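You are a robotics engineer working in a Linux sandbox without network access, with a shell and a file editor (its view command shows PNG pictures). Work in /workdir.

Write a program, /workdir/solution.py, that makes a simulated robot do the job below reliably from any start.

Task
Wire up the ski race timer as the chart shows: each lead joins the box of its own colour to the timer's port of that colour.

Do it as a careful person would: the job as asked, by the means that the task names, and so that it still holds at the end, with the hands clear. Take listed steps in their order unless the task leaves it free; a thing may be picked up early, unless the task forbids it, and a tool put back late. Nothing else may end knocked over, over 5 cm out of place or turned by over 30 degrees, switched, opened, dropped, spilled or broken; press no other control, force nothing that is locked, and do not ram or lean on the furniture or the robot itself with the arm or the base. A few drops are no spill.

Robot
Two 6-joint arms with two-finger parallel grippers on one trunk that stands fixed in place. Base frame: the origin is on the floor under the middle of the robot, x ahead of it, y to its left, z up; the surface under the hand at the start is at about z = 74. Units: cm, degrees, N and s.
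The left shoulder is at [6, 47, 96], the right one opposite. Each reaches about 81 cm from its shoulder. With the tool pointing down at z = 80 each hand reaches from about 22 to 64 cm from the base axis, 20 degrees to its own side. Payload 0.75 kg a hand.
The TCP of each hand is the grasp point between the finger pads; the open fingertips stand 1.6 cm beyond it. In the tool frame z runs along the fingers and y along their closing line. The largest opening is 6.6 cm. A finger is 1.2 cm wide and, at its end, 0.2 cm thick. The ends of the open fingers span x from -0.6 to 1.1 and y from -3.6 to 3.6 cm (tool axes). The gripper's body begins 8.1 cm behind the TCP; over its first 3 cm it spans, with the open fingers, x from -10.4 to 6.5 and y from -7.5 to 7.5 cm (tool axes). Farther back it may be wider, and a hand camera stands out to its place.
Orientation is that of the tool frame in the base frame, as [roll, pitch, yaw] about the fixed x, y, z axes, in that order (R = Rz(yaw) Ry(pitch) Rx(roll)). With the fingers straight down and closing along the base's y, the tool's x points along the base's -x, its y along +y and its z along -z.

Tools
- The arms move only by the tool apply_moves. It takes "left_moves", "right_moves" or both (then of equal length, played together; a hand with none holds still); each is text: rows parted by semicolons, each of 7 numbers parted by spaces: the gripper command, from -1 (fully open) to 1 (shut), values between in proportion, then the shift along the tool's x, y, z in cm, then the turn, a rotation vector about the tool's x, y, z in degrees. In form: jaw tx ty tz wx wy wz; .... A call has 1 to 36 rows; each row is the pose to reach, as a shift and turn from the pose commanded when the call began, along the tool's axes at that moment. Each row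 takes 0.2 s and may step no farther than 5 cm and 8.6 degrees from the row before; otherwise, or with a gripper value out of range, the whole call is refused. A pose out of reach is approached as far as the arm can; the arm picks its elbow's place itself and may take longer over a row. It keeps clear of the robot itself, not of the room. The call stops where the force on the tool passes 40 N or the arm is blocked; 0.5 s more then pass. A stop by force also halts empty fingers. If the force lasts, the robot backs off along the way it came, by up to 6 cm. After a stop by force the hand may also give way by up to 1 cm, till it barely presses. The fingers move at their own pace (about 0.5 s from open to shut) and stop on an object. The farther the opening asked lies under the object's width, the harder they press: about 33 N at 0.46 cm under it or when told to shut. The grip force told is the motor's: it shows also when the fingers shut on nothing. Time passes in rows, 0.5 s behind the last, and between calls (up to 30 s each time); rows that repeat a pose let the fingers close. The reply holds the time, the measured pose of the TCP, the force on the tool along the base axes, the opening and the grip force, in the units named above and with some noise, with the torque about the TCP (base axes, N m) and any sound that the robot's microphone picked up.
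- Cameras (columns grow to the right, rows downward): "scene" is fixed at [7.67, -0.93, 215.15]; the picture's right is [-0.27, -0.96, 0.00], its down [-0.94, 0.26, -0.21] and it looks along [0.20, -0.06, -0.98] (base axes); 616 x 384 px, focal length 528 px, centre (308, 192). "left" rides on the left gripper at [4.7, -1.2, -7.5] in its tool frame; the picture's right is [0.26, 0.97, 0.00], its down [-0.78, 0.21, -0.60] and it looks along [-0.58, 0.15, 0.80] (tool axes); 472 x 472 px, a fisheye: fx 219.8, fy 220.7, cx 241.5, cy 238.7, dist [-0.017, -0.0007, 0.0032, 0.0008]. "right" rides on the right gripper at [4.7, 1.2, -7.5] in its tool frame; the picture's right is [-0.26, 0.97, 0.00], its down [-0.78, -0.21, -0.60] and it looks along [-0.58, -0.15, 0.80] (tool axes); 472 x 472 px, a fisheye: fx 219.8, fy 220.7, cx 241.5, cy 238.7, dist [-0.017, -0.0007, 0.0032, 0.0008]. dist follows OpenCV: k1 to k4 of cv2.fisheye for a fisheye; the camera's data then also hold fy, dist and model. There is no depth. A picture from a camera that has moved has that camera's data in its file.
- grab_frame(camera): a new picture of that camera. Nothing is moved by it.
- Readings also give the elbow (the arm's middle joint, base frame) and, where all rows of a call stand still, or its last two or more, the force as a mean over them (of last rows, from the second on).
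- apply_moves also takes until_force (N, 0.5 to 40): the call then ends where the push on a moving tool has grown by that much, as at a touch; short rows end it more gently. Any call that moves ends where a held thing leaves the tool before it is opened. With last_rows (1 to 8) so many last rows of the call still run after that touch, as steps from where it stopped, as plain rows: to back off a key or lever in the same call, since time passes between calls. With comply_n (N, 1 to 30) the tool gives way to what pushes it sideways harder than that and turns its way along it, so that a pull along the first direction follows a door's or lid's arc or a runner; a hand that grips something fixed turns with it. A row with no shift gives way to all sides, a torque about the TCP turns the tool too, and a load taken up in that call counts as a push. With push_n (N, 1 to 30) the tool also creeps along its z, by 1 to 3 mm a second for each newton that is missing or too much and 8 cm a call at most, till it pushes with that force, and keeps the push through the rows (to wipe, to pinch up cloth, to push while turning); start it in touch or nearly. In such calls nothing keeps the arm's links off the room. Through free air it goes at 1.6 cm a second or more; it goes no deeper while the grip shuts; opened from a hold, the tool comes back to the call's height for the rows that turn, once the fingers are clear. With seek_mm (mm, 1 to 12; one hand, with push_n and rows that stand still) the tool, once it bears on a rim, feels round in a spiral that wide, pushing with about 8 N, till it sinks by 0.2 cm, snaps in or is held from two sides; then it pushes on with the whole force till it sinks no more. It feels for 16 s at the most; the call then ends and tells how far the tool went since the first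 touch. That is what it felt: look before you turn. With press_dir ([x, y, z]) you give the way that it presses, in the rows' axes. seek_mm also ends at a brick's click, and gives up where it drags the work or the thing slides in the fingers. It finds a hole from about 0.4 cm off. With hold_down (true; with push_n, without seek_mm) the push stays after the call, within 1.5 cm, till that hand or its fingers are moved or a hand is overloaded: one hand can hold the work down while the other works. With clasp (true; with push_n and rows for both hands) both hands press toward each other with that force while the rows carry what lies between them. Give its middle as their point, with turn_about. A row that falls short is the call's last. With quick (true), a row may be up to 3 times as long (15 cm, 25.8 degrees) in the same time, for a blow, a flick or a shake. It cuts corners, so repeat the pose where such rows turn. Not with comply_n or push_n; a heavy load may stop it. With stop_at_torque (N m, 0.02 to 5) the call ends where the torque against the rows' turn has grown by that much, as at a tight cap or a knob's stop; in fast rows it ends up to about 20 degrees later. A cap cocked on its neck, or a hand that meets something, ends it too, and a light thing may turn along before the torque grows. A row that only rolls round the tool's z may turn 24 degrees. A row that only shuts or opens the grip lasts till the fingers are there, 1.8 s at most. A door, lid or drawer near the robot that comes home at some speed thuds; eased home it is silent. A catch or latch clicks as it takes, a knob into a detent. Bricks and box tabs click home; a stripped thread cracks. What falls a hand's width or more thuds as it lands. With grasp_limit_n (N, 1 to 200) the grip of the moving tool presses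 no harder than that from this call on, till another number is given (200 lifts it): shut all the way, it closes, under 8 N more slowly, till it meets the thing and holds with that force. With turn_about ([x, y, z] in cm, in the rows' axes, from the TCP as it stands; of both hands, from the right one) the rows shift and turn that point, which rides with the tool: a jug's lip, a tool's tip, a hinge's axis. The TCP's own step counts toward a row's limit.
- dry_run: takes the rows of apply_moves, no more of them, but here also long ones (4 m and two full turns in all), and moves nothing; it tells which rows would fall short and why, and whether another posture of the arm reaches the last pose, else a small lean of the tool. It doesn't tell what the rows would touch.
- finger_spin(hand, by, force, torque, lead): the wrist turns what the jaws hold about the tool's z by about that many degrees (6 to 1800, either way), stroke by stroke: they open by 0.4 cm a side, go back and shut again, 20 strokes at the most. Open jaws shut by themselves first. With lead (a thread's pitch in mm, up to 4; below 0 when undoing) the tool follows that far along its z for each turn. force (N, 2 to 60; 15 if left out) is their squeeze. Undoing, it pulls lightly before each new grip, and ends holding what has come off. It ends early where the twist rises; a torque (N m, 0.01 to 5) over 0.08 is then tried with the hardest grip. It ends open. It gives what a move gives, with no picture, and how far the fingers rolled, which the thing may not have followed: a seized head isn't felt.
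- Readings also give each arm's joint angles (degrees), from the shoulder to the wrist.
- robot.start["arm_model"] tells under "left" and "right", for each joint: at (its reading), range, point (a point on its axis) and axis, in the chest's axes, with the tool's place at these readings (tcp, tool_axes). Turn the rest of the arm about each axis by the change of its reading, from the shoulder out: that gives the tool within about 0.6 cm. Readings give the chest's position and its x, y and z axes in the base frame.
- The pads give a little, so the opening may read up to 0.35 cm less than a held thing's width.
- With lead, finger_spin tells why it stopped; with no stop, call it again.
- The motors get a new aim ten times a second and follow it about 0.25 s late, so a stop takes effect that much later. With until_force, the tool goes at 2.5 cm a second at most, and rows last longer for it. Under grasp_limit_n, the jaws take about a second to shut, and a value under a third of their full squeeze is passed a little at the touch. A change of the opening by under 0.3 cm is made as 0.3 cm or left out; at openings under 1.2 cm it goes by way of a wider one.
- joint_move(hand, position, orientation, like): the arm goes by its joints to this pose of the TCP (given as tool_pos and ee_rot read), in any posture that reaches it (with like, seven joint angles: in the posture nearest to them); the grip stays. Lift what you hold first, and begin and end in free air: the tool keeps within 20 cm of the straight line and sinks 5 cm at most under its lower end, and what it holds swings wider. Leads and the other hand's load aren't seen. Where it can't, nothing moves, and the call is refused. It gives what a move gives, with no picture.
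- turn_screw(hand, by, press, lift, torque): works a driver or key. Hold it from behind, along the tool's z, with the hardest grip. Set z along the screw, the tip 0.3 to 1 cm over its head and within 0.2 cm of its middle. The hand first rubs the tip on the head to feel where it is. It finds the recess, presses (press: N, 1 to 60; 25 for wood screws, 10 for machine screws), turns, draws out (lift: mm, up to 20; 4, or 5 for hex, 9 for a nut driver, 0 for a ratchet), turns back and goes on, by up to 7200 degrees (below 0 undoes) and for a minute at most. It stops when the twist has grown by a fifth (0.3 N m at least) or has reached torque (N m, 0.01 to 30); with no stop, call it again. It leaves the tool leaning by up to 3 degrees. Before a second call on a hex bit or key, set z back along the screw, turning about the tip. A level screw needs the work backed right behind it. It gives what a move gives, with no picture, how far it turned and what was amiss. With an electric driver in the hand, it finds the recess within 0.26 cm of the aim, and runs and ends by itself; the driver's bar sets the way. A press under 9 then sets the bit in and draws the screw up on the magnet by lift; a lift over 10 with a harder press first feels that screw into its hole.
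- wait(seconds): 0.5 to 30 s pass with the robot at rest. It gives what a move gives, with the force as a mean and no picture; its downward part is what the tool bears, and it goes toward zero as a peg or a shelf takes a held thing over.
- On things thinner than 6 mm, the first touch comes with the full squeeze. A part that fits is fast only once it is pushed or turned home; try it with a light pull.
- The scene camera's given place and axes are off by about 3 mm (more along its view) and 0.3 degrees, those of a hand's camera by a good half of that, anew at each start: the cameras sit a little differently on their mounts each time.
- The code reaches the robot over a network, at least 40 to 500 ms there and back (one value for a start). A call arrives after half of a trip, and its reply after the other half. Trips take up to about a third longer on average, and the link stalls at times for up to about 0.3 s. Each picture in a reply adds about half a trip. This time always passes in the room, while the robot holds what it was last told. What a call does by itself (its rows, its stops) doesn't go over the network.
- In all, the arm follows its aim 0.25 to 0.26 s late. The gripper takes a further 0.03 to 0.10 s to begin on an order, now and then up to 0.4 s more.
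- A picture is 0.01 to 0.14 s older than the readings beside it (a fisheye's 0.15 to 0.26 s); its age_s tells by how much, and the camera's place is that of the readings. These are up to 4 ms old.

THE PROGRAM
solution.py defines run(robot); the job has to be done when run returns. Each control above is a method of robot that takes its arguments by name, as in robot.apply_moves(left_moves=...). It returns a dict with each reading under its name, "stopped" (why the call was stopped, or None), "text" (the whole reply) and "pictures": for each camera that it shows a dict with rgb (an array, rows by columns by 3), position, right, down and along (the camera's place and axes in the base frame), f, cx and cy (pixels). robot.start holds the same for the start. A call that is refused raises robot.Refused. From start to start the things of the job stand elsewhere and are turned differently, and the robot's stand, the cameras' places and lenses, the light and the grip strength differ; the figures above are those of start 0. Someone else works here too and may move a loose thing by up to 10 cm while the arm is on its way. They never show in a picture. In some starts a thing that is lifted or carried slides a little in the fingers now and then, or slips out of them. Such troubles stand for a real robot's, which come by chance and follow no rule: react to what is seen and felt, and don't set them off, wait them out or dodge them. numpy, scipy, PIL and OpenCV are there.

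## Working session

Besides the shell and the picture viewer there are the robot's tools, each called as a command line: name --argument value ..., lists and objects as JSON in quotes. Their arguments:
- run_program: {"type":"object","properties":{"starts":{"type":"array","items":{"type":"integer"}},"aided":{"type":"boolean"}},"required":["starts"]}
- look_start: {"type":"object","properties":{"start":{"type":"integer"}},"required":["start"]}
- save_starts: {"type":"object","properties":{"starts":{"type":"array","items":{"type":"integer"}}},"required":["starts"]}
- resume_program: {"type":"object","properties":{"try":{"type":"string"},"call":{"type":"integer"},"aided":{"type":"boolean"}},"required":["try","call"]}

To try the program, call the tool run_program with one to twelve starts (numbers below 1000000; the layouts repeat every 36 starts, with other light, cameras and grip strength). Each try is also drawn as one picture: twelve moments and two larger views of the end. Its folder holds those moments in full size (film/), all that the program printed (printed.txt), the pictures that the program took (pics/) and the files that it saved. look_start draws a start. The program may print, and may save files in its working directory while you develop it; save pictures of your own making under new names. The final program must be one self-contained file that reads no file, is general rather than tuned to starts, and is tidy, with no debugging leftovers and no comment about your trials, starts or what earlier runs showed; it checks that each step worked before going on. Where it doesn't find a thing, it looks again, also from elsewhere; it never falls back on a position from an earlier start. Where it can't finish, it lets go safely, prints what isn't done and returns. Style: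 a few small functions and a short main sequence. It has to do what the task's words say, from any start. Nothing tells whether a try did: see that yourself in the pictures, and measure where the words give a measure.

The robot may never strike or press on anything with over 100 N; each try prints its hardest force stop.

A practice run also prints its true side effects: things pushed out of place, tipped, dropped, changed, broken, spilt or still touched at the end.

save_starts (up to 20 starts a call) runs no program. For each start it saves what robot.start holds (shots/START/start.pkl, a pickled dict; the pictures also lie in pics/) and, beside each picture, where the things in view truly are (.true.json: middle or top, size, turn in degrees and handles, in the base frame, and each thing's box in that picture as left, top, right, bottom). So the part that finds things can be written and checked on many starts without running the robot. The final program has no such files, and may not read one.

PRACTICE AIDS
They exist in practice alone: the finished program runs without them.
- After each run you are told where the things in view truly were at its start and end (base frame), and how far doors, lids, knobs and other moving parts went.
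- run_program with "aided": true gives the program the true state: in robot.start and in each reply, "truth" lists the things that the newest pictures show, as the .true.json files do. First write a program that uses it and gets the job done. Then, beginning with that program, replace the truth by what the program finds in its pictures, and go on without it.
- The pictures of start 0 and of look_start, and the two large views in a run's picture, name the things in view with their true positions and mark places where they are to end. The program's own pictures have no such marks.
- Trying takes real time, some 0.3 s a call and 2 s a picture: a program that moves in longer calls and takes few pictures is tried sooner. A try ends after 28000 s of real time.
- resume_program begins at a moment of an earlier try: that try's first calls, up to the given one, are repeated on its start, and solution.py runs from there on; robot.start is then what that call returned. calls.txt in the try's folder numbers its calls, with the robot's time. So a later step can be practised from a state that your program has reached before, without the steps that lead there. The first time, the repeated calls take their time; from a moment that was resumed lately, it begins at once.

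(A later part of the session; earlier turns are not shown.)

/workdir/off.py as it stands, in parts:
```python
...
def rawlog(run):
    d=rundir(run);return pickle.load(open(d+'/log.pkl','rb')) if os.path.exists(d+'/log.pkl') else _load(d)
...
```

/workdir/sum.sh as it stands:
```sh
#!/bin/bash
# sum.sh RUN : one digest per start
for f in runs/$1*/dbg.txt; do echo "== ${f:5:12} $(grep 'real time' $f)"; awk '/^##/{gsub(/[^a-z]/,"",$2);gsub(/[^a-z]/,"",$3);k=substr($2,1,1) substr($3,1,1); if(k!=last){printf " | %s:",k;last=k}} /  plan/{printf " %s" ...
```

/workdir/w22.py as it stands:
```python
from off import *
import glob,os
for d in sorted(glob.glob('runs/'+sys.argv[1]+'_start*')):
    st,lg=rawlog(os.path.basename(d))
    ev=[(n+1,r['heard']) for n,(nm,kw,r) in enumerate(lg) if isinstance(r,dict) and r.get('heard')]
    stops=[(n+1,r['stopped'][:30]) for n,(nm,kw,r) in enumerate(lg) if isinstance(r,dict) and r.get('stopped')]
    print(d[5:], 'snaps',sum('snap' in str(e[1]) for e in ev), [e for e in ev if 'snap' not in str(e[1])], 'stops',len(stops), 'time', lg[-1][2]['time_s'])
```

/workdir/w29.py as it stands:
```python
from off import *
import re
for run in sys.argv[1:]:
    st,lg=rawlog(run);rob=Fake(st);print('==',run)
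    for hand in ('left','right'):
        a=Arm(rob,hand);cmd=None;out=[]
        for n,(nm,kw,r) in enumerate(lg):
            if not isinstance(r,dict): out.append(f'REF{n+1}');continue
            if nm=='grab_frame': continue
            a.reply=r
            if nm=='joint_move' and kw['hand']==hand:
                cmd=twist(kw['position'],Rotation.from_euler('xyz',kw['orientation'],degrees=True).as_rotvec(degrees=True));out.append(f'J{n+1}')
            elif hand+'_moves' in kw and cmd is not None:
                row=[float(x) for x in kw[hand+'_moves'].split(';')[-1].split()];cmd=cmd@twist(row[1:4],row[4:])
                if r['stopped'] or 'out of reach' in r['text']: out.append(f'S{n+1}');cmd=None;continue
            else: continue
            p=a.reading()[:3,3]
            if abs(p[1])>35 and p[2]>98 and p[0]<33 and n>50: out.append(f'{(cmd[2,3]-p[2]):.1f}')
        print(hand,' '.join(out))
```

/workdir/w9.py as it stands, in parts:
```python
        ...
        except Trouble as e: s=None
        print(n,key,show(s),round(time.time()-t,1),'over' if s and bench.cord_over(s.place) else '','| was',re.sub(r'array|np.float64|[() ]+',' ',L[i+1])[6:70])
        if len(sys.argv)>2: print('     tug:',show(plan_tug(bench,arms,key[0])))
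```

run_program --starts '[54,55,56,57,58,59,60,61,62,63,64,65]' --aided false

```text
start 54: the program ran to its end; ended at 1215 s after 625 calls; force stops 13, the hardest at 40 N; side effects: none; picture: runs/035_start54/film.png
truly, at the start (base frame, cm): green lead middle [44.7, -33.9, 74.3]; green jack plug middle [40.5, -18.3, 74.7], turned 21.0 degrees; green jack plug middle [45.1, -16.6, 74.7], turned 21.0 degrees; red lead middle [43.4, 18.5, 74.3]; red jack plug middle [37.4, 3.4, 74.7], turned 154.0 degrees; red jack plug middle [41.7, 1.3, 74.7], turned -26.0 degrees; yellow lead middle [24.5, -26.8, 74.3]; yellow jack plug middle [25.6, -9.8, 74.7], turned 168.0 degrees; yellow jack plug middle [30.3, -10.8, 74.7], turned 168.0 degrees; blue lead middle [27.7, 23.8, 74.3]; blue jack plug middle [26.0, 6.8, 74.7], turned 2.0 degrees; blue jack plug middle [30.8, 7.0, 74.7], turned 2.0 degrees
truly, at the end (base frame, cm): green lead middle [42.9, 27.4, 76.8]; green jack plug middle [48.5, 7.8, 78.5], turned 90.0 degrees; green jack plug middle [48.5, 36.0, 78.5], turned 90.0 degrees; red lead middle [37.5, -2.2, 75.6]; red jack plug middle [48.5, -21.0, 78.5], turned 88.0 degrees; red jack plug middle [48.5, 2.6, 78.5], turned 91.0 degrees; yellow lead middle [38.5, 5.4, 77.7]; yellow jack plug middle [48.5, -2.6, 78.5], turned -90.0 degrees; yellow jack plug middle [48.5, 21.5, 78.5], turned 89.0 degrees; blue lead middle [42.9, -27.9, 75.9]; blue jack plug middle [48.5, -7.8, 78.5], turned 91.0 degrees; blue jack plug middle [48.5, -37.0, 78.5], turned 90.0 degrees
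Not yet in the yellow box: the right arm did not get to its goal.
Not yet in the yellow box: the right arm did not get to its goal.
All four leads are plugged in.

start 55: the program ran to its end; ended at 1138 s after 625 calls; force stops 8, the hardest at 40 N; side effects: none; picture: runs/035_start55/film.png
truly, at the start (base frame, cm): green lead middle [37.4, -40.2, 74.3]; green jack plug middle [42.8, -24.1, 74.7], turned -26.0 degrees; green jack plug middle [47.1, -26.2, 74.7], turned -26.0 degrees; red lead middle [49.2, 5.6, 74.3]; red jack plug middle [42.8, -9.2, 74.7], turned 152.0 degrees; red jack plug middle [47.1, -11.5, 74.7], turned -28.0 degrees; yellow lead middle [28.7, -27.4, 74.2]; yellow jack plug middle [30.1, -10.4, 74.7], turned -14.0 degrees; yellow jack plug middle [34.8, -11.5, 74.7], turned -14.0 degrees; blue lead middle [37.3, 23.2, 74.3]; blue jack plug middle [34.3, 6.5, 74.7], turned -2.0 degrees; blue jack plug middle [39.1, 6.3, 74.7], turned -2.0 degrees
truly, at the end (base frame, cm): green lead middle [41.1, 12.1, 75.7]; green jack plug middle [53.5, -2.2, 78.5], turned -89.0 degrees; green jack plug middle [53.5, 26.0, 78.5], turned -89.0 degrees; red lead middle [38.1, -20.2, 75.6]; red jack plug middle [53.5, -31.0, 78.5], turned -89.0 degrees; red jack plug middle [53.5, -7.4, 78.5], turned 90.0 degrees; yellow lead middle [40.9, -0.8, 75.6]; yellow jack plug middle [53.5, -12.6, 78.5], turned -89.0 degrees; yellow jack plug middle [53.5, 11.5, 78.5], turned -90.0 degrees; blue lead middle [40.9, -32.1, 75.5]; blue jack plug middle [53.5, -17.8, 78.5], turned -91.0 degrees; blue jack plug middle [53.5, -47.0, 78.5], turned 90.0 degrees
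All four leads are plugged in.

start 56: the program ran to its end; ended at 1670 s after 826 calls; force stops 7, the hardest at 40 N; side effects: none; picture: runs/035_start56/film.png
truly, at the start (base frame, cm): green lead middle [41.5, -33.1, 74.3]; green jack plug middle [42.8, -16.1, 74.7], turned -13.0 degrees; green jack plug middle [47.6, -17.2, 74.7], turned -13.0 degrees; red lead middle [50.0, 27.2, 74.3]; red jack plug middle [45.9, 10.7, 74.7], turned 174.0 degrees; red jack plug middle [50.7, 10.2, 74.7], turned -6.0 degrees; yellow lead middle [27.0, -36.1, 73.4]; yellow jack plug middle [28.8, -19.2, 74.7], turned -18.0 degrees; yellow jack plug middle [33.5, -20.7, 74.7], turned -18.0 degrees; blue lead middle [41.3, 14.8, 74.3]; blue jack plug middle [43.3, 1.4, 74.7], turned -23.0 degrees; blue jack plug middle [47.7, -0.5, 74.7], turned -23.0 degrees
truly, at the end (base frame, cm): green lead middle [41.8, 11.3, 76.6]; green jack plug middle [53.5, 2.8, 78.5], turned 84.0 degrees; green jack plug middle [53.5, 31.0, 78.5], turned -89.0 degrees; red lead middle [42.6, -10.1, 76.4]; red jack plug middle [53.5, -2.4, 78.5], turned 91.0 degrees; red jack plug middle [53.5, -26.0, 78.5], turned -91.0 degrees; yellow lead middle [38.5, 4.5, 76.1]; yellow jack plug middle [53.5, -7.6, 78.5], turned -90.0 degrees; yellow jack plug middle [53.5, 16.5, 78.5], turned -90.0 degrees; blue lead middle [45.1, -21.9, 76.2]; blue jack plug middle [53.5, -12.8, 78.5], turned 92.0 degrees; blue jack plug middle [53.5, -42.0, 78.5], turned 90.0 degrees
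Not yet in the yellow box: the plug lies badly in the hand.
Not yet in the yellow box: the plug lies badly in the hand.
All four leads are plugged in.

start 57: the program ran to its end; ended at 1395 s after 765 calls; force stops 15, the hardest at 40 N; side effects: none; picture: runs/035_start57/film.png
truly, at the start (base frame, cm): green lead middle [41.1, -24.7, 74.4]; green jack plug middle [43.6, -8.0, 74.7], turned -17.0 degrees; green jack plug middle [48.3, -9.1, 74.7], turned -17.0 degrees; red lead middle [37.4, 25.3, 74.5]; red jack plug middle [40.1, 8.6, 74.7], turned -168.0 degrees; red jack plug middle [44.7, 10.0, 74.7], turned -166.0 degrees; yellow lead middle [33.4, -32.5, 74.3]; yellow jack plug middle [33.9, -14.9, 74.7], turned 171.0 degrees; yellow jack plug middle [38.3, -16.8, 74.7], turned 170.0 degrees; blue lead middle [35.1, 29.2, 74.3]; blue jack plug middle [30.9, 12.7, 74.7], turned 174.0 degrees; blue jack plug middle [35.7, 12.3, 74.7], turned 1.0 degrees
truly, at the end (base frame, cm): green lead middle [43.9, 11.6, 76.5]; green jack plug middle [53.5, 2.8, 78.5], turned 87.0 degrees; green jack plug middle [53.5, 31.0, 78.5], turned -90.0 degrees; red lead middle [39.9, -14.1, 76.1]; red jack plug middle [53.5, -2.4, 78.5], turned -90.0 degrees; red jack plug middle [53.5, -26.0, 78.5], turned 90.0 degrees; yellow lead middle [44.4, 1.2, 77.3]; yellow jack plug middle [53.5, -7.6, 78.5], turned -89.0 degrees; yellow jack plug middle [53.5, 16.5, 78.5], turned -90.0 degrees; blue lead middle [43.7, -21.3, 76.4]; blue jack plug middle [53.5, -12.8, 78.5], turned -90.0 degrees; blue jack plug middle [53.5, -42.0, 78.5], turned 90.0 degrees
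Not yet in the blue port: the plug is held back or has slipped.
Not yet in the green box: the plug is held back or has slipped.
Not yet in the red port: the plug is held back or has slipped.
All four leads are plugged in.

start 58: the program ran to its end; ended at 2048 s after 1003 calls; force stops 18, the hardest at 40 N; side effects: none; picture: runs/035_start58/film.png
truly, at the start (base frame, cm): green lead middle [42.5, -19.2, 74.3]; green jack plug middle [39.4, -3.2, 74.7], turned 14.0 degrees; green jack plug middle [44.1, -2.0, 74.7], turned 14.0 degrees; red lead middle [44.9, 27.5, 74.3]; red jack plug middle [38.1, 13.4, 74.7], turned 144.0 degrees; red jack plug middle [42.1, 10.5, 74.7], turned -36.0 degrees; yellow lead middle [32.3, -36.8, 74.3]; yellow jack plug middle [28.8, -20.1, 74.7], turned -176.0 degrees; yellow jack plug middle [33.6, -19.8, 74.7], turned -176.0 degrees; blue lead middle [31.4, 15.5, 74.3]; blue jack plug middle [28.6, -1.3, 74.7], turned -2.0 degrees; blue jack plug middle [33.4, -1.4, 74.7], turned -2.0 degrees
truly, at the end (base frame, cm): green lead middle [37.2, 20.4, 77.3]; green jack plug middle [48.5, 36.0, 78.5], turned 90.0 degrees; green jack plug middle [48.5, 7.8, 78.5], turned 89.0 degrees; red lead middle [39.6, -1.4, 76.9]; red jack plug middle [48.5, -21.0, 78.5], turned -91.0 degrees; red jack plug middle [48.5, 2.6, 78.5], turned -90.0 degrees; yellow lead middle [40.9, 10.2, 77.7]; yellow jack plug middle [48.5, -2.6, 78.5], turned 90.0 degrees; yellow jack plug middle [48.5, 21.5, 78.5], turned 89.0 degrees; blue lead middle [34.6, -20.1, 76.2]; blue jack plug middle [48.5, -7.8, 78.5], turned 91.0 degrees; blue jack plug middle [48.5, -37.0, 78.5], turned 91.0 degrees
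Not yet in the green box: the plug is held back or has slipped.
Not yet in the green box: the plug is held back or has slipped.
Not yet in the green port: a cord is caught with the plug.
Not yet in the green port: the left arm did not get to its goal.
Not yet in the green port: the left arm did not get to its goal.
Not yet in the green port: the left arm did not get to its goal.
Not yet in the green port: a cord is caught with the plug.
All four leads are plugged in.

start 59: the program ran to its end; ended at 4595 s after 1886 calls; force stops 42, the hardest at 46 N; side effects: none; picture: runs/035_start59/film.png
truly, at the start (base frame, cm): green lead middle [38.6, -25.5, 74.3]; green jack plug middle [35.5, -8.8, 74.7], turned 2.0 degrees; green jack plug middle [40.3, -8.6, 74.7], turned 2.0 degrees; red lead middle [39.3, 32.4, 74.3]; red jack plug middle [38.9, 15.4, 74.7], turned 6.0 degrees; red jack plug middle [43.5, 15.8, 74.7], turned 7.0 degrees; yellow lead middle [32.3, -16.6, 74.3]; yellow jack plug middle [30.5, -1.8, 74.7], turned -154.0 degrees; yellow jack plug middle [34.8, 0.3, 74.7], turned -154.0 degrees; blue lead middle [32.7, 30.6, 74.3]; blue jack plug middle [26.4, 14.8, 74.7], turned -14.0 degrees; blue jack plug middle [31.1, 13.7, 74.7], turned -14.0 degrees; wiring chart middle [72.3, 12.3, 87.3], turned -80.0 degrees
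truly, at the end (base frame, cm): green lead middle [42.9, 13.7, 77.9]; green jack plug middle [48.5, 7.8, 78.5], turned 90.0 degrees; green jack plug middle [48.5, 36.0, 78.5], turned -89.0 degrees; red lead middle [26.7, 10.6, 68.8]; red jack plug middle [48.5, 2.6, 78.5], turned 90.0 degrees; yellow lead middle [39.8, 10.5, 77.6]; yellow jack plug middle [48.5, 21.5, 78.5], turned 88.0 degrees; yellow jack plug middle [48.5, -2.6, 78.5], turned 88.0 degrees; blue lead middle [44.0, -13.4, 78.0]; blue jack plug middle [48.5, -7.8, 78.5], turned 90.0 degrees; blue jack plug middle [48.5, -37.0, 78.5], turned 90.0 degrees
Not yet in the green port: the plug lies badly in the hand.
Not yet in the red port: the plug is held back or has slipped.
Not yet in the red port: the right arm did not get to its goal.
Not yet in the red port: the left hand holds no plug.
Not yet in the red box: the right arm cannot reach a pose.
Not yet in the red box: the right arm cannot reach a pose.
Not yet in the red box: the right arm cannot reach a pose.
Not yet in the red box: the red cord is not where it was seen.
Not yet in the red box: the right arm did not get to its goal.
Not yet in the red box: the red cord is not where it was seen.
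Not yet in the yellow port: the plug is held back or has slipped.
Not yet in the red box: the left arm did not get to its goal.
Not yet in the red box: the red cord is not where it was seen.
Not yet in the red box: the left arm did not get to its goal.
Not yet in the red box: the left arm did not get to its goal.
Not plugged in fully: green port, red box.

start 60: the program ran to its end; ended at 1418 s after 712 calls; force stops 8, the hardest at 48 N; side effects: none; picture: runs/035_start60/film.png
truly, at the start (base frame, cm): green lead middle [48.9, -42.8, 74.3]; green jack plug middle [44.4, -27.2, 74.7], turned 21.0 degrees; green jack plug middle [49.0, -25.4, 74.7], turned 21.0 degrees; red lead middle [44.6, 15.7, 74.4]; red jack plug middle [44.4, -1.2, 74.7], turned -169.0 degrees; red jack plug middle [49.2, -0.7, 74.8], turned 4.0 degrees; yellow lead middle [36.8, -33.2, 74.3]; yellow jack plug middle [38.2, -16.2, 74.7], turned 167.0 degrees; yellow jack plug middle [42.8, -17.2, 74.7], turned 167.0 degrees; blue lead middle [44.6, 9.7, 74.3]; blue jack plug middle [32.3, -2.3, 74.7], turned 141.0 degrees; blue jack plug middle [36.2, -5.1, 74.7], turned 144.0 degrees
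truly, at the end (base frame, cm): green lead middle [41.0, 11.6, 76.0]; green jack plug middle [53.5, -2.2, 78.5], turned -88.0 degrees; green jack plug middle [53.5, 26.0, 78.5], turned -89.0 degrees; red lead middle [38.2, -18.3, 76.8]; red jack plug middle [53.5, -31.0, 78.5], turned -91.0 degrees; red jack plug middle [53.4, -7.4, 78.5], turned -91.0 degrees; yellow lead middle [40.0, -1.6, 75.6]; yellow jack plug middle [53.5, -12.6, 78.5], turned 88.0 degrees; yellow jack plug middle [53.5, 11.5, 78.5], turned -88.0 degrees; blue lead middle [41.0, -32.0, 75.6]; blue jack plug middle [53.5, -17.8, 78.5], turned -91.0 degrees; blue jack plug middle [53.5, -47.0, 78.5], turned 90.0 degrees
Not yet in the red box: the plug is held back or has slipped.
All four leads are plugged in.

start 61: the program ran to its end; ended at 1886 s after 1033 calls; force stops 20, the hardest at 46 N; side effects: none; picture: runs/035_start61/film.png
truly, at the start (base frame, cm): green lead middle [42.7, -21.8, 74.3]; green jack plug middle [46.4, -5.2, 74.7], turned -21.0 degrees; green jack plug middle [51.0, -6.9, 74.7], turned -21.0 degrees; red lead middle [41.6, 36.0, 74.3]; red jack plug middle [42.3, 18.9, 74.7], turned -169.0 degrees; red jack plug middle [47.0, 19.8, 74.7], turned 11.0 degrees; yellow lead middle [27.6, -19.5, 73.7]; yellow jack plug middle [31.6, -3.0, 74.7], turned -24.0 degrees; yellow jack plug middle [36.0, -4.9, 74.7], turned -24.0 degrees; blue lead middle [27.0, 22.2, 73.0]; blue jack plug middle [33.1, 6.5, 74.7], turned -147.0 degrees; blue jack plug middle [37.2, 9.1, 74.7], turned -147.0 degrees
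truly, at the end (base frame, cm): green lead middle [45.6, 25.0, 77.6]; green jack plug middle [53.5, 46.0, 78.5], turned -89.0 degrees; green jack plug middle [53.5, 17.8, 78.5], turned -90.0 degrees; red lead middle [40.2, 6.1, 76.1]; red jack plug middle [53.5, -11.0, 78.5], turned -90.0 degrees; red jack plug middle [53.5, 12.6, 78.5], turned -90.0 degrees; yellow lead middle [42.8, 17.3, 77.0]; yellow jack plug middle [53.5, 7.4, 78.5], turned 89.0 degrees; yellow jack plug middle [53.5, 31.5, 78.5], turned 91.0 degrees; blue lead middle [46.0, -3.9, 77.5]; blue jack plug middle [53.5, 2.2, 78.5], turned 91.0 degrees; blue jack plug middle [53.5, -27.0, 78.5], turned -95.0 degrees
Not yet in the yellow port: the plug is held back or has slipped.
Not yet in the blue box: the blue plug is not where it was seen.
Not yet in the blue box: a cord is caught with the plug.
Not yet in the green box: the green plug is not where it was seen.
Not yet in the green box: the green plug is not where it was seen.
Not yet in the green box: the green plug is not where it was seen.
Not yet in the green box: the plug is held back or has slipped.
Not yet in the green box: the plug is held back or has slipped.
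Not yet in the red box: the plug is held back or has slipped.
Not yet in the red box: the left arm did not get to its goal.
All four leads are plugged in.

start 62: the program ran to its end; ended at 1188 s after 649 calls; force stops 11, the hardest at 40 N; side effects: none; picture: runs/035_start62/film.png
truly, at the start (base frame, cm): green lead middle [46.6, -24.9, 74.3]; green jack plug middle [42.9, -8.3, 74.7], turned 4.0 degrees; green jack plug middle [47.8, -7.9, 74.7], turned 4.0 degrees; red lead middle [34.7, 20.9, 74.4]; red jack plug middle [41.2, 6.0, 74.7], turned -143.0 degrees; red jack plug middle [45.9, 7.4, 74.7], turned -149.0 degrees; yellow lead middle [41.6, -38.9, 74.3]; yellow jack plug middle [38.4, -22.1, 74.7], turned -177.0 degrees; yellow jack plug middle [43.1, -21.9, 74.7], turned -179.0 degrees; blue lead middle [34.1, 27.4, 74.3]; blue jack plug middle [28.8, 11.3, 74.7], turned -1.0 degrees; blue jack plug middle [33.8, 10.6, 74.8], turned -167.0 degrees
truly, at the end (base frame, cm): green lead middle [42.4, 12.1, 76.7]; green jack plug middle [53.5, 31.0, 78.5], turned -89.0 degrees; red lead middle [42.4, -9.4, 77.1]; red jack plug middle [53.5, -2.4, 78.5], turned 90.0 degrees; red jack plug middle [53.5, -26.0, 78.5], turned -90.0 degrees; yellow lead middle [38.9, 4.9, 77.2]; yellow jack plug middle [53.5, -7.6, 78.5], turned -88.0 degrees; yellow jack plug middle [53.5, 16.5, 78.5], turned -90.0 degrees; blue lead middle [44.4, -20.3, 76.7]; blue jack plug middle [53.5, -12.8, 78.5], turned -90.0 degrees; blue jack plug middle [53.5, -42.0, 78.5], turned 90.0 degrees
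Not yet in the red box: the red plug is not where it was seen.
Not yet in the red box: the left hand holds no plug.
All four leads are plugged in.

start 63: the program ran to its end; ended at 1422 s after 701 calls; force stops 3, the hardest at 40 N; side effects: none; picture: runs/035_start63/film.png
truly, at the start (base frame, cm): green lead middle [32.8, -27.7, 74.3]; green jack plug middle [31.5, -10.6, 74.7], turned -3.0 degrees; green jack plug middle [36.5, -11.1, 74.7], turned -180.0 degrees; red lead middle [38.6, 33.5, 74.3]; red jack plug middle [35.7, 16.7, 74.7], turned 178.0 degrees; red jack plug middle [40.6, 16.6, 74.7], turned -1.0 degrees; yellow lead middle [37.6, -16.5, 74.3]; yellow jack plug middle [33.9, -0.4, 74.7], turned 177.0 degrees; yellow jack plug middle [38.5, 0.8, 74.7], turned -175.0 degrees; blue lead middle [26.0, 26.3, 74.3]; blue jack plug middle [24.4, 9.3, 74.7], turned 3.0 degrees; blue jack plug middle [29.2, 9.6, 74.7], turned 3.0 degrees; wiring chart middle [70.1, 6.0, 87.3], turned -79.0 degrees
truly, at the end (base frame, cm): green lead middle [32.0, 22.4, 76.1]; green jack plug middle [43.5, 12.8, 78.5], turned 89.0 degrees; green jack plug middle [43.5, 41.0, 78.5], turned -88.0 degrees; red lead middle [32.7, 2.0, 76.3]; red jack plug middle [43.5, 7.6, 78.5], turned -90.0 degrees; red jack plug middle [43.5, -16.0, 78.5], turned -91.0 degrees; yellow lead middle [28.4, 13.3, 75.5]; yellow jack plug middle [43.5, 26.5, 78.5], turned -89.0 degrees; yellow jack plug middle [43.5, 2.4, 78.5], turned -89.0 degrees; blue lead middle [31.3, -17.5, 75.5]; blue jack plug middle [43.5, -2.8, 78.5], turned 91.0 degrees; blue jack plug middle [43.5, -32.0, 78.5], turned 91.0 degrees
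Not yet in the yellow box: the plug is held back or has slipped.
All four leads are plugged in.

start 64: the program ran to its end; ended at 1076 s after 534 calls; force stops 3, the hardest at 40 N; side effects: none; picture: runs/035_start64/film.png
truly, at the start (base frame, cm): green lead middle [36.5, -24.7, 74.3]; green jack plug middle [38.7, -7.8, 74.7], turned -16.0 degrees; green jack plug middle [43.3, -9.1, 74.7], turned -16.0 degrees; red lead middle [40.1, 27.7, 74.4]; red jack plug middle [38.8, 9.6, 74.7], turned 0.0 degrees; red jack plug middle [42.9, 12.4, 74.7], turned -8.0 degrees; yellow lead middle [26.6, -17.7, 74.3]; yellow jack plug middle [25.5, -0.7, 74.7], turned 175.0 degrees; yellow jack plug middle [30.3, -1.1, 74.7], turned 175.0 degrees; blue lead middle [33.6, 29.6, 74.3]; blue jack plug middle [27.2, 13.8, 74.7], turned -16.0 degrees; blue jack plug middle [31.8, 12.7, 74.7], turned -10.0 degrees
truly, at the end (base frame, cm): green lead middle [40.6, 24.3, 75.8]; green jack plug middle [48.5, 36.0, 78.5], turned -89.0 degrees; green jack plug middle [48.5, 7.8, 78.5], turned 90.0 degrees; red lead middle [37.4, -2.3, 76.1]; red jack plug middle [48.5, -21.0, 78.5], turned -91.0 degrees; red jack plug middle [48.5, 2.6, 78.5], turned -90.0 degrees; yellow lead middle [35.2, 6.7, 75.5]; yellow jack plug middle [48.5, -2.6, 78.5], turned 89.0 degrees; yellow jack plug middle [48.5, 21.5, 78.5], turned 90.0 degrees; blue lead middle [35.9, -22.6, 75.9]; blue jack plug middle [48.5, -7.8, 78.5], turned 90.0 degrees; blue jack plug middle [48.5, -37.0, 78.5], turned 91.0 degrees
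All four leads are plugged in.

start 65: the program ran to its end; ended at 1374 s after 705 calls; force stops 10, the hardest at 40 N; side effects: none; picture: runs/035_start65/film.png
truly, at the start (base frame, cm): green lead middle [33.3, -28.1, 74.3]; green jack plug middle [30.9, -11.3, 74.7], turned 0.0 degrees; green jack plug middle [35.7, -11.3, 74.7], turned 0.0 degrees; red lead middle [41.4, 37.1, 74.6]; red jack plug middle [35.5, 23.2, 74.7], turned -38.0 degrees; red jack plug middle [39.2, 20.2, 74.7], turned -39.0 degrees; yellow lead middle [26.4, -11.9, 74.3]; yellow jack plug middle [31.0, 4.5, 74.7], turned 156.0 degrees; yellow jack plug middle [35.4, 2.5, 74.7], turned 156.0 degrees; blue lead middle [34.3, 37.7, 74.3]; blue jack plug middle [22.9, 25.1, 74.7], turned -34.0 degrees; blue jack plug middle [26.9, 22.4, 74.7], turned -34.0 degrees
truly, at the end (base frame, cm): green lead middle [35.1, 19.2, 77.9]; green jack plug middle [43.5, 12.8, 78.5], turned -89.0 degrees; green jack plug middle [43.5, 41.0, 78.5], turned 73.0 degrees; red lead middle [32.7, 0.0, 76.8]; red jack plug middle [43.5, 7.6, 78.5], turned 90.0 degrees; red jack plug middle [43.5, -16.0, 78.5], turned -90.0 degrees; yellow lead middle [30.4, 13.4, 76.5]; yellow jack plug middle [43.5, 2.4, 78.5], turned -88.0 degrees; yellow jack plug middle [43.5, 26.5, 78.5], turned 89.0 degrees; blue lead middle [33.3, -11.4, 76.5]; blue jack plug middle [43.5, -2.8, 78.5], turned -92.0 degrees; blue jack plug middle [43.5, -32.0, 78.5], turned 91.0 degrees
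Not yet in the blue port: the blue plug cannot be grasped as it lies.
Not yet in the blue port: the blue plug cannot be grasped as it lies.
Not yet in the yellow box: the right arm did not get to its goal.
Not yet in the red port: the plug is held back or has slipped.
Not yet in the red box: the red plug cannot be grasped as it lies.
Not yet in the red box: the red plug cannot be grasped as it lies.
All four leads are plugged in.
```

```bash
cd /workdir; ./sum.sh 035 | cut -c1-900; python3 w22.py 035; python3 w29.py 035_start58 | cut -c1-400
```

```text
== 035_start54/ real time 2509 calls 625
 | yp: r r45 P35 s3.03 | bp: r55 P35 s3.02 | bb: r20 P20 s2.99 | yb: r45[GOAL@276][GOAL@280] r20 P s2.98 | gp: r55 P55 s3.04 | gb: r P20 s2.96 | rp: P35 s3.0 | rb: r35 P55 s2.96 s2.79 s3.02 s3.01 s2.98 s2.96 s2.93 s2.99 s2.98 s2.96
== 035_start55/ real time 2376 calls 625
 | yp: r P55 s3.04 | bp: r55 P55 s3.03 | bb: r20 P55 s3.02 | yb: r55 P20 s2.98 | gp: P55 s3.09 | gb: r20 P55 s3.06 | rp: r20 r55 P55 s3.03 | rb: P55 s2.97 s3.0 s2.99 s3.04 s3.02 s3.07 s2.99 s3.04 s3.03
== 035_start56/ real time 3388 calls 826
 | yp: P55 s3.03 | bp: r45 r r r55 P55 s3.06 | bb: r20 r20 P55 s3.04 | yb: r45 r45 P[BAD@414] P[BAD@444] r55 P20 s3.03 | gp: P55 s3.04 | gb: r P55 s3.04 | rp: P20 s3.01 | rb: T r20 r20 P55 s3.0 s3.0 s2.97 s3.02 s2.99 s3.0 s3.06 s2.97 s3.01
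== 035_start57/ real time 2993 calls 765
 | yp: r20 P55 s3.09 | bp: r55[HELD@140] T r45 P55 s3.06 | bb: r45 P55 s3.05 | yb: r55 P20 s2.98 | gp: P s3.05 | gb: r20 P55[HELD@472] T r35 P55 s2.96 | rp: P45[HELD@592] T P20 s3.06 | rb: r20 P45 s3.0 s3.02 s3.01 s3.11 s3.04 s3.03 s2.97 s3.04 s2.97
== 035_start58/ real time 5703 calls 1003
 | yp: r35 P55 s3.03 | bp: P35 s3.05 | bb: r20 P55 s3.07 | yb: r45 P20 s2.95 | gp: r55 P20 s3.05 | gb: P45[HELD@440] T r P45[HELD@504] T P35 s3.01 | rp: P35 s3.02 | rb: r45 P55 s3.03 s2.98 s2.95 s3.01 s2.93 s4.43 s3.02 s2.99 s2.9 | gp: r[CORD@715] T r55 T[GOAL@779] T[GOAL@798] T[GOAL@817] T P[CORD@854] T T T P35 s3.06 s3.01 s2.97 s2.99 s2.88 s3.01 s3.0 s2.96 s2.99 s2.97
== 035_start59/ real time 10794 calls 1886
 | yp: P55 s3.02 | bp: P55 s3.01 | bb: r55 P55 s3.05 | yb: T T r35 P55 s2.98 | gp: r P35[BAD@343] P20 s3.03 | gb: r20 P55 s3.08 | rp: P20[HELD@472] T[GOAL@491] r[NONE@510] r20 P20 s2.79 s2.57 s3.03 | rb: T[REACH@626] T T[REACH@663] T[REACH@682] T[ABS@692] T T T T T[GOAL@795] T T[ABS@825] s4.79 s2.99 s3.02 s3.0 s2.9 s3.02 s2.63 s2.98 | yp: r20[HELD@896] T P45 s3.0 | rb: T T T T T T T[GOAL@1095] T T T T T s2.35 s2.98 s2.94 s2.99 s2.87 s3.76 s2.98 s1.14 s2.36 s3.06 s3.0 T T T T T T T[ABS@1437] T T T T T s3.0 s3.01 s2.98 s3.01 s2.98 s2.66 s2.31 s2.99 s2.97 T[GOAL@1623] T T T T T T T T T T[GOAL@1827] s3.01 s3.07 s3.05 s4.61 s3.03 s2.14 s2.15 s2.94 s2.96
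== 035_start60/ real time 2724 calls 712
 | yp: P55 s3.03 | bp: r35 P55 s3.07 | bb: r20 r45 P55 s3.06 | yb: r P s3.02 | gp: r r55 P55 s3.08 | gb: r P55 s3.06 | rp: r P55 s3.06 | rb: P20[HELD@612] T P45 s2.98 s3.03 s3.02 s3.01 s3.04 s3.03 s3.01 s2.97 s2.97
== 035_start61/ real time 4238 calls 1033
 | yp: r55[HELD@67] T r20 P45 s3.02 | bp: r35 P20 s3.06 | bb: r[ABS@246] r[CORD@268] T r r45 P55 s3.06 | yb: r20 P20 s3.02 | gp: r r r P55 s3.0 | gb: P[ABS@599] P[ABS@613] r[ABS@627] T P20[HELD@675] r[HELD@698] T P55 s3.09 | rp: P55 s2.99 | rb: r55[HELD@837][GOAL@840] T r45 r55 P35 s3.03 s2.97 s2.99 s2.99 s2.95 s1.49 s3.01 s3.08 s3.0 s3.02
== 035_start62/ real time 2677 calls 649
 | yp: r35 P55 s3.02 | bp: r55 P55 s3.05 | bb: r45 P55 s3.01 | yb: r55 P20 s3.03 | gp: P20 s3.01 | gb: P s2.98 | rp: r20 P20 s2.99 | rb: r[ABS@504] r[NONE@526] r P55 s3.0 s2.95 s3.02 s3.02 s2.89 s2.98 s2.96 s2.93 s2.99 s2.97
== 035_start63/ real time 2936 calls 701
 | yp: r20 P20 s3.05 | bp: r55 P45 s3.07 | bb: r45 P20 s3.01 | yb: r35 P45[HELD@278] T r20 P35 s3.01 | gp: r45 P55 s3.07 | gb: P45 s2.99 | rp: r45 P55 s3.02 | rb: T T T r35 r35 P20 s3.04 s3.0 s3.0 s2.99 s2.96 s3.04 s3.05 s3.02 s2.96
== 035_start64/ real time 2257 calls 534
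 | yp: r45 P20 s3.13 | bp: r45 P55 s3.06 | bb: r35 P20 s2.98 | yb: r45 P55 s3.06 | gp: r35 P35 s3.11 | gb: P20 s3.02 | rp: P55 s3.02 | rb: r45 P55 s3.02 s3.05 s3.02 s2.96 s2.97 s3.02 s3.07 s3.02 s2.96
== 035_start65/ real time 2970 calls 705
 | yp: P55 s2.95 | bp: P[LIES@95] P[LIES@105] r35 P55 s2.9 | bb: r45 r45 P20 s2.99 | yb: r55 r20[GOAL@299] P55 s2.93 | gp: r55 P55 s2.97 | gb: r35 P45 s3.05 | rp: P55[HELD@490] T r55 P55 s2.96 | rb: r[LIES@582] r[LIES@592] r P55 s3.03 s2.92 s2.91 s3.08 s2.92 s2.97 s3.03 s2.97 s2.87 s3.06
035_start54 snaps 8 [] stops 13 time 1214.7
035_start55 snaps 8 [] stops 8 time 1138.0
035_start56 snaps 8 [] stops 7 time 1669.9
035_start57 snaps 8 [] stops 18 time 1394.6
035_start58 snaps 9 [(456, 'pop')] stops 18 time 2047.5
035_start59 snaps 8 [(229, 'pop')] stops 45 time 4594.9
035_start60 snaps 8 [] stops 8 time 1418.0
035_start61 snaps 8 [(672, 'thud')] stops 22 time 1886.4
035_start62 snaps 8 [] stops 11 time 1188.0
035_start63 snaps 8 [] stops 4 time 1421.4
035_start64 snaps 8 [] stops 3 time 1076.0
035_start65 snaps 8 [] stops 11 time 1373.8
== 035_start58
left J1 J47 J69 0.6 J131 0.6 S161 J168 0.7 J171 0.7 0.6 J193 0.7 J233 0.6 J255 0.7 0.7 J296 0.7 0.8 J318 0.6 J377 0.7 S434 J440 0.7 J443 0.6 S457 J459 0.7 J462 0.6 J484 0.7 S498 J504 0.7 J507 0.7 0.7 J526 0.6 S556 J563 1.1 J566 0.7 S595 J602 0.7 J605 0.6 0.5 J627 0.7 1.0 0.6 1.1 0.5 J700 0.6 0.7 J718 0.7 0.7 J737 0.7 0.6 J763 0.6 S776 J779 0.7 J782 0.6 S795 J798 0.8 J801 0.7 S814 J817 0.7 J820 0.7
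right J2 J50 0.6 J72 0.5 S118 J128 0.6 J134 0.6 J174 0.6 J196 0.6 S223 J230 1.1 J236 0.6 0.5 J258 0.6 J299 0.5 J321 0.5 0.5 J380 0.6 J446 0.6 J465 0.6 0.5 J487 0.5 J510 0.6 J529 0.6 J569 0.6 J608 0.5 J630 0.6 1.0 0.6 0.4 1.0 0.9 J703 0.6 J721 0.5 J740 0.5 J766 0.6 J785 0.5 J804 0.6 J823 0.6 J842 0.6 J860 0.6 J879 0.5 J898 0.5 J917 0.5 0.5 0.8 1.1 1.4
```

View /workdir/runs/035_start59/film.png

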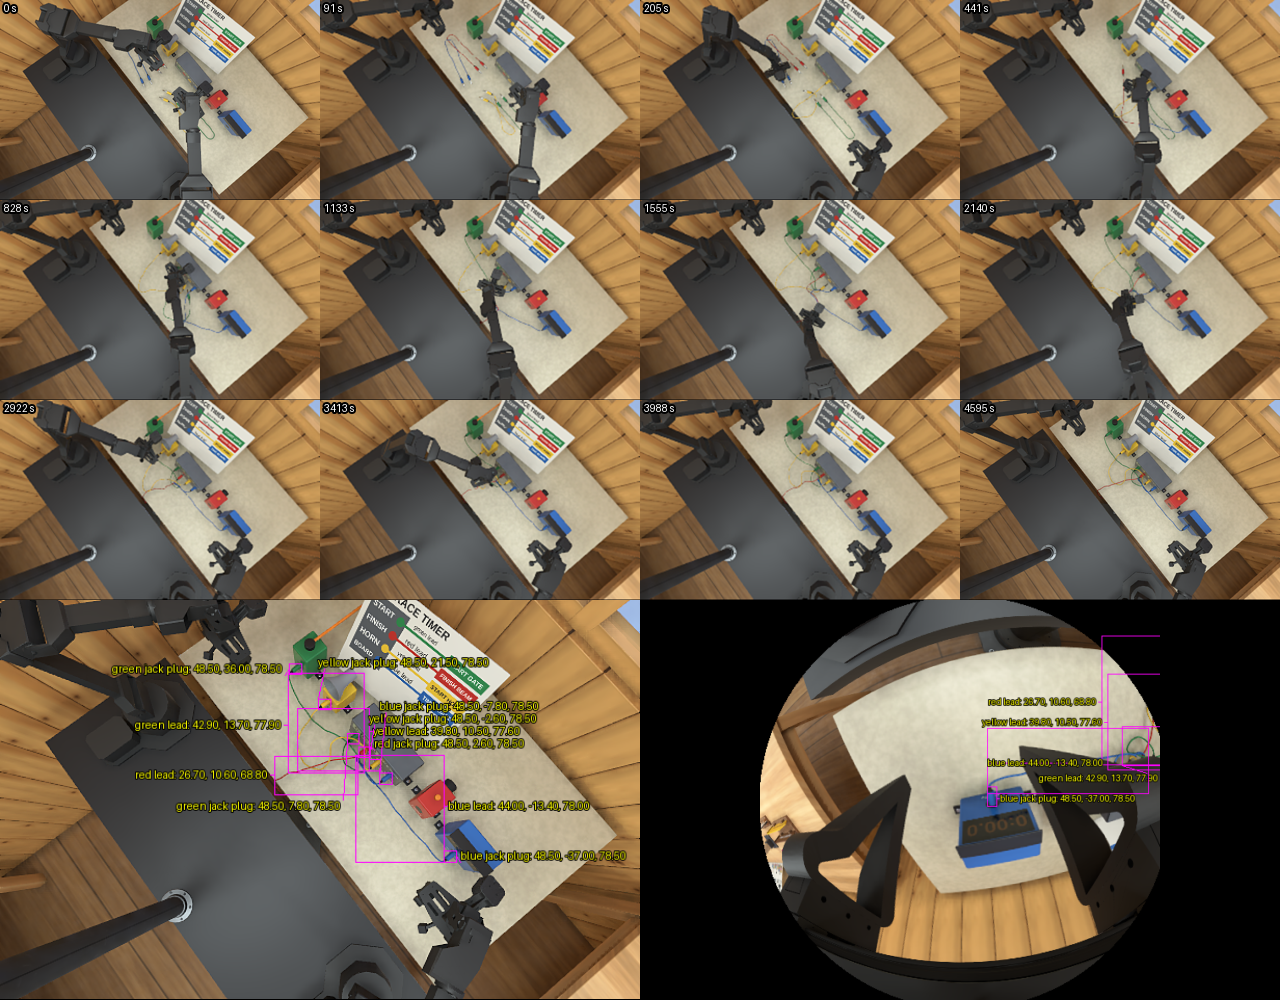

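```bash
cd /workdir; awk '/## \(.red., .box/{f=1} f' runs/035_start59/dbg.txt | grep -v 'descend\|push\|relaxed\|down' | sed 's/np.float64//g; s/array//g; s/  */ /g' | cut -c1-170 | head -75; python3 - <<'E'
from off import *
st,lg=rawlog('035_start59')
print([ (n+1,kw['camera']) for n,(nm,kw,r) in enumerate(lg) if nm=='grab_frame' and 600<n<830])
E
```

```text
## ('red', 'box') 614 [(0.27, 47.9, 1.0, -80), (0.24, 47.9, 4.8, 80), (0.24, 44.7, -4.0, 20), (0.19, 22.7, -10.4, -150)] ['right']
 plan right red [ 20.3 -10.4] (-10, 0, 0) (([35.89, -2.45]), -75) ('TUG', ([ 24.5, -10.4]))
 tug 616 [ 24.5 -10.4] [-0.6 -0.2 0. ]
 width 0.12 623
 TROUBLE the right arm cannot reach a pose 626
## ('red', 'box') 632 [(0.3, 44.7, -4.0, 20), (0.28, 47.9, 3.4, -100), (0.26, 42.7, -2.0, 70), (0.24, 40.9, -6.0, -130)] ['right']
 plan right red [44.7 -4. ] (30, 0, 0) (([34.4 , 4.86]), 70) ('TUG', ([40.9, -6.4]))
 tug 634 [40.9 -6.4] [-0.21 0.56 0. ]
 width 0.03 641
## ('red', 'box') 651 [(0.29, 47.9, 3.0, 100), (0.21, 43.7, -3.2, 0), (0.2, 23.7, -11.6, -40), (0.2, 34.9, -9.2, 50)] ['right']
 plan right red [ 20.3 -11.4] (10, 0, 0) (([35.89, -2.45]), 95) ('TUG', ([ 28.3, -12.6]))
 tug 653 [ 28.3 -12.6] [-1.31 -0.64 0. ]
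 width 0.03 660
 TROUBLE the right arm cannot reach a pose 663
## ('red', 'box') 669 [(0.24, 47.7, 1.0, -80), (0.22, 47.7, 5.0, -110), (0.2, 43.7, -3.2, 0), (0.17, 26.9, -11.8, -30)] ['right']
 plan right red [ 20.3 -11.2] (10, 0, 0) (([35.89, -2.45]), 95) ('TUG', ([ 25.1, -11.6]))
 tug 671 [ 25.1 -11.6] [0.59 0.1 0. ]
 width 0.12 679
 TROUBLE the right arm cannot reach a pose 682
## ('red', 'box') 688 [(0.31, 47.9, 4.6, 90), (0.27, 47.9, 1.2, -90), (0.2, 43.5, -3.2, 0), (0.19, 24.1, -11.6, 140)] ['right']
 plan left red [47.9 4.6] (10, 0, 180) (([25.44, -1.1 ]), 10) ('TUG', ([36.7, 5.4]))
 TROUBLE the red cord is not where it was seen 692
## ('red', 'box') 698 [(0.26, 48.1, 3.2, 50), (0.23, 43.7, -3.2, 0), (0.21, 34.9, 0.0, 100), (0.21, 22.7, -11.4, 140)] ['right']
 plan right red [ 20.3 -11.4] (30, 0, 0) (([35.89, 7.55]), 95) ('TUG', ([ 31.9, -12. ]))
 tug 700 [ 31.9 -12. ] [-0.5 0.39 0. ]
 width 0.06 707
## ('red', 'box') 719 [(0.26, 47.9, 3.4, 80), (0.23, 22.7, 0.2, 150), (0.21, 43.7, -3.2, 0), (0.19, 36.1, -3.0, -130)] ['right']
 plan left red [20.3 0. ] (10, 0, 0) (([35.89, 7.55]), -135) ('TUG', ([24.5, -1. ]))
 tug 722 [24.5 -1. ] [-0.17 -0.1 0. ]
 width 0.24 729
## ('red', 'box') 740 [(0.27, 47.9, 3.2, 80), (0.22, 24.3, 1.6, 160), (0.22, 43.5, -3.2, 0), (0.2, 36.5, -1.4, -140)] ['right']
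 plan left red [20.3 1.6] (10, 0, 0) (([35.89, 7.55]), -145) ('TUG', ([27.3, 0.8]))
 tug 743 [27.3 0.8] [ 0.28 -0.02 0. ]
 width 0.3 750
## ('red', 'box') 761 [(0.24, 47.9, 3.6, -80), (0.22, 43.5, -3.2, 0), (0.19, 23.5, 1.8, 40), (0.19, 28.9, 2.0, -10)] ['right']
 plan left red [20.3 1.8] (10, 0, 0) (([35.89, 7.55]), -135) ('TUG', ([30.9, 0.4]))
 tug 764 [30.9 0.4] [ 0.72 -0.05 0. ]
 width 0.15 771
## ('red', 'box') 782 [(0.31, 47.9, 3.2, -100), (0.21, 43.7, -3.4, 0), (0.19, 31.5, 3.4, -160), (0.19, 33.5, 2.8, 130)] ['right']
 plan right red [47.9 3.2] (30, 0, 0) (([24.84, -2.6 ]), 130) ('TUG', ([33.5, 2.4]))
 tug 784 [33.5 2.4] [ 1.46 -0.44 0. ]
 width 0.03 791
 call 792 apply_moves stopped: stopped in row 11 (right hand): the force on the tool passed its limit at 40 N (the readings are from after the stop); the commanded pose i
 TROUBLE the right arm did not get to its goal 795
## ('red', 'box') 801 [(0.33, 47.7, 0.6, -90), (0.28, 47.7, 5.0, 90), (0.21, 43.5, -3.2, 0), (0.16, 46.3, 0.4, -10)] ['right']
 plan left red [20.3 2. ] (10, 0, 180) (([35.89, 7.55]), 95) ('TUG', ([24.1, 2. ]))
 tug 803 [24.1 2. ] [0.07 0.19 0. ]
 width 0.27 810
## ('red', 'box') 821 [(0.32, 47.7, 0.8, -90), (0.29, 47.7, 5.0, 90), (0.19, 43.7, -3.2, 0), (0.17, 23.7, 3.8, -140)] ['right']
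 plan right red [47.7 0.8] (30, 0, 0) (([25.24, 4.4 ]), 130) ('TUG', ([33.9, -0.6]))
 TROUBLE the red cord is not where it was seen 825
 seated 827 0.23 4.79 [ 0.29 -0. 0. ] [ 0. 0. -0.]
 seated 831 0.38 2.99 [-1.51 0. 0. ] [-0. -0.02 -0.11]
 seated 835 0.37 3.02 [-1.48 0. 0. ] [-0. -0.06 -0.07]
 seated 839 0.42 3.0 [-1.5 0. 0. ] [-0. -0.05 -0.03]
 seated 843 0.34 2.9 [-1.6 0. -0. ] [ 0. 0.01 -0.05]
 seated 847 0.4 3.02 [-1.48 -0.02 -0. ] [ 0. -0.06 0.01]
 seated 851 0.45 2.63 [-1.87 0. 0. ] [ 0. 0.01 -0.01]
 call 862 apply_moves stopped: stopped in row 8 (left hand): the force on the tool passed its limit at 40 N (the readings are from after the stop); the commanded pose is 
 call 863 apply_moves stopped: stopped in row 11 (left hand): the force on the tool passed its limit at 40 N (the readings are from after the stop); the commanded pose is
 call 864 apply_moves stopped: stopped in row 9 (left hand): the force on the tool passed its limit at 40 N (the readings are from after the stop); the commanded pose is 
 call 865 apply_moves stopped: stopped in row 11 (left hand): the force on the tool passed its limit at 40 N (the readings are from after the stop); the commanded pose is
 call 866 apply_moves stopped: stopped in row 9 (left hand): the force on the tool passed its limit at 40 N (the readings are from after the stop); the commanded pose is 
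 seated 871 0.42 2.98 [-1.52 -0.01 -0. ] [-0. 0. 0.09]
## ('yellow', 'port') 879 [(0.92, 43.7, -3.4, 0), (0.3, 48.5, 22.4, 0), (0.25, 44.7, 22.4, 170), (0.17, 44.7, -2.0, -100)] ['right', 'left']
 plan right yellow [43.7 -3.4] (30, 0, 0) (([32.3, -2. ]), 0) 
 close look 881 1.03 0.36 [43.7 -3.4 74.74] [43.87 -3.39 74.68] 0 -2 pitch -4.3
 width 1.32 888
 tail first 20
 call 890 apply_moves stopped: stopped in row 9 (right hand): the arm was blocked; the commanded pose is now the measured one
 TROUBLE the plug is held back or has slipped 896
## ('yellow', 'port') 902 [(1.18, 43.5, -3.6, -10), (0.49, 47.9, 25.8, 50), (0.26, 45.1, 23.4, -140), (0.24, 48.9, 24.8, -20)] ['right', 'left']
 plan right yellow [43.5 -3.6] (30, 0, 0) (([24.64, -2.9 ]), 120) ('TUG', ([35.9, 3.6]))
 tug 904 [35.9 3.6] [0.37 0.25 0. ]
 width 0.33 911
[(606, 'right'), (610, 'left'), (613, 'right'), (616, 'right'), (628, 'left'), (631, 'right'), (634, 'right'), (647, 'left'), (650, 'right'), (653, 'right'), (665, 'left'), (668, 'right'), (671, 'right'), (684, 'left'), (687, 'right'), (690, 'left'), (694, 'left'), (697, 'right'), (700, 'right'), (715, 'left'), (718, 'right'), (722, 'left'), (736, 'left'), (739, 'right'), (743, 'left'), (757, 'left'), (760, 'right'), (764, 'left'), (778, 'left'), (781, 'right'), (784, 'right'), (797, 'left'), (800, 'right'), (803, 'left'), (817, 'left'), (820, 'right'), (823, 'right'), (827, 'right')]
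```

```bash
cd /workdir; cat maps.py; awk '/## \(.red., .port/{f=1} /## \(.red., .box/{f=0} f' runs/035_start59/dbg.txt | grep '##\|plan\|TROUBLE\|stopped\|width' | sed 's/np.float64//g; s/array//g; s/  */ /g' | cut -c1-150 | head -30; python3 maps.py 035_start59 440 745
```

```text
from off import *
import re
arms,views,lg=load(sys.argv[1])
lines=[l for l in open(rundir(sys.argv[1])+'/dbg.txt') if l.startswith('##')]
items=[(int(re.search(r'\) (\d+) ',l).group(1)),re.sub(r"[(),']",'',l[3:l.index(')')])) for l in lines]
NV=4 if views[20].arm is views[21].arm else 2
lo,hi=int(sys.argv[2]),int(sys.argv[3]);items=items[lo:hi]
def rgbmap(vs,xs=(16,58),ys=(-52,52),z=75.0,cell=0.17):
    pts=grid(np.arange(*xs,cell),np.arange(*ys,cell),z);tot=0;ws=1e-60
    for v in vs:
        ray=v.pose[:3,3]-pts;w=v.sample(v.arm.unhidden,pts)*np.maximum(ray[...,2],0)/norm(ray,axis=-1)**4
        w=(w*1e4)**8
        tot=tot+v.sample(v.rgb,pts)*w[...,None];ws=ws+w*1.0+1e-60
    return (tot/ws[...,None])[::-1,::-1]
ims=[]
for n,t in items:
    vs=[v for v in views if v.n<=n][-4:];vs=vs if NV==4 else vs[-2:]
    im=rgbmap(vs).astype(np.uint8).copy();cv2.putText(im,f'{n} {t}',(3,240),0,.6,(255,255,255),2);ims.append(im)
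tile(ims,3)
## ('red', 'port') 456 [(0.48, 40.1, 0.6, 50), (0.28, 44.9, -3.4, 20), (0.18, 22.9, -18.4, 40), (0.15, 28.5, -16.6, -140)] ['left', 'right']
 plan right red [40.1 0.6] (30, 0, 0) None 
 width 1.35 465
 call 466 apply_moves stopped: stopped in row 19 (right hand): the force on the tool passed its limit at 43 N (the readings are from after the stop); 
 TROUBLE the plug is held back or has slipped 472
## ('red', 'port') 478 [(0.41, 39.5, 0.2, 60), (0.29, 44.9, -3.4, 20), (0.2, 37.7, -0.4, 170), (0.18, 35.5, -9.6, -130)] ['left', 'right']
 plan right red [39.5 0.2] (10, 0, 0) (([30.2 , 5.86]), 80) ('TUG', ([36.7, -5.4]))
 width 0.63 487
 call 488 apply_moves stopped: stopped in row 17 (right hand): the force on the tool passed its limit at 40 N (the readings are from after the stop); 
 TROUBLE the right arm did not get to its goal 491
## ('red', 'port') 497 [(0.49, 39.5, 2.0, 40), (0.2, 44.9, -3.8, 20), (0.17, 22.7, -12.8, -150), (0.14, 30.7, -12.4, -150)] ['left', 'right']
 plan left red [39.5 2. ] (10, 0, 0) (([36.3, 6. ]), 90) 
 width 1.38 506
 TROUBLE the left hand holds no plug 510
## ('red', 'port') 516 [(0.96, 39.7, 1.8, 30), (0.24, 44.9, -3.8, 20), (0.19, 39.7, 3.4, -60), (0.16, 22.7, -12.6, -30)] ['left', 'right']
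 plan right red [39.7 1.8] (30, 0, 0) (([36.3, 8. ]), 75) 
 width 1.23 525
## ('red', 'port') 538 [(0.61, 37.5, 4.6, 60), (0.24, 35.5, 1.0, -120), (0.23, 44.7, -4.0, 20), (0.17, 22.7, -11.4, -160)] ['left', 'right']
 plan right red [37.5 4.6] (30, 0, 0) None 
 width 1.35 547
 call 582 apply_moves stopped: stopped in row 3 (right hand): the force on the tool passed its limit at 40 N (the readings are from after the stop); t
 call 583 apply_moves stopped: stopped in row 4 (right hand): the force on the tool passed its limit at 40 N (the readings are from after the stop); t
 call 584 apply_moves stopped: stopped in row 5 (right hand): the force on the tool passed its limit at 40 N (the readings are from after the stop); t
 call 585 apply_moves stopped: stopped in row 4 (right hand): the force on the tool passed its limit at 40 N (the readings are from after the stop); t
 call 601 apply_moves stopped: stopped in row 4 (right hand): the force on the tool passed its limit at 40 N (the readings are from after the stop); t
quality 0.5960978949169947
NoneTraceback (most recent call last):
  File "/workdir/maps.py", line 19, in <module>
    tile(ims,3)
    ~~~~^^^^^^^
  File "/workdir/off.py", line 35, in tile
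    H=max(i.shape[0] for i in ims);W=max(i.shape[1] for i in ims)
ValueError: max() iterable argument is empty
```

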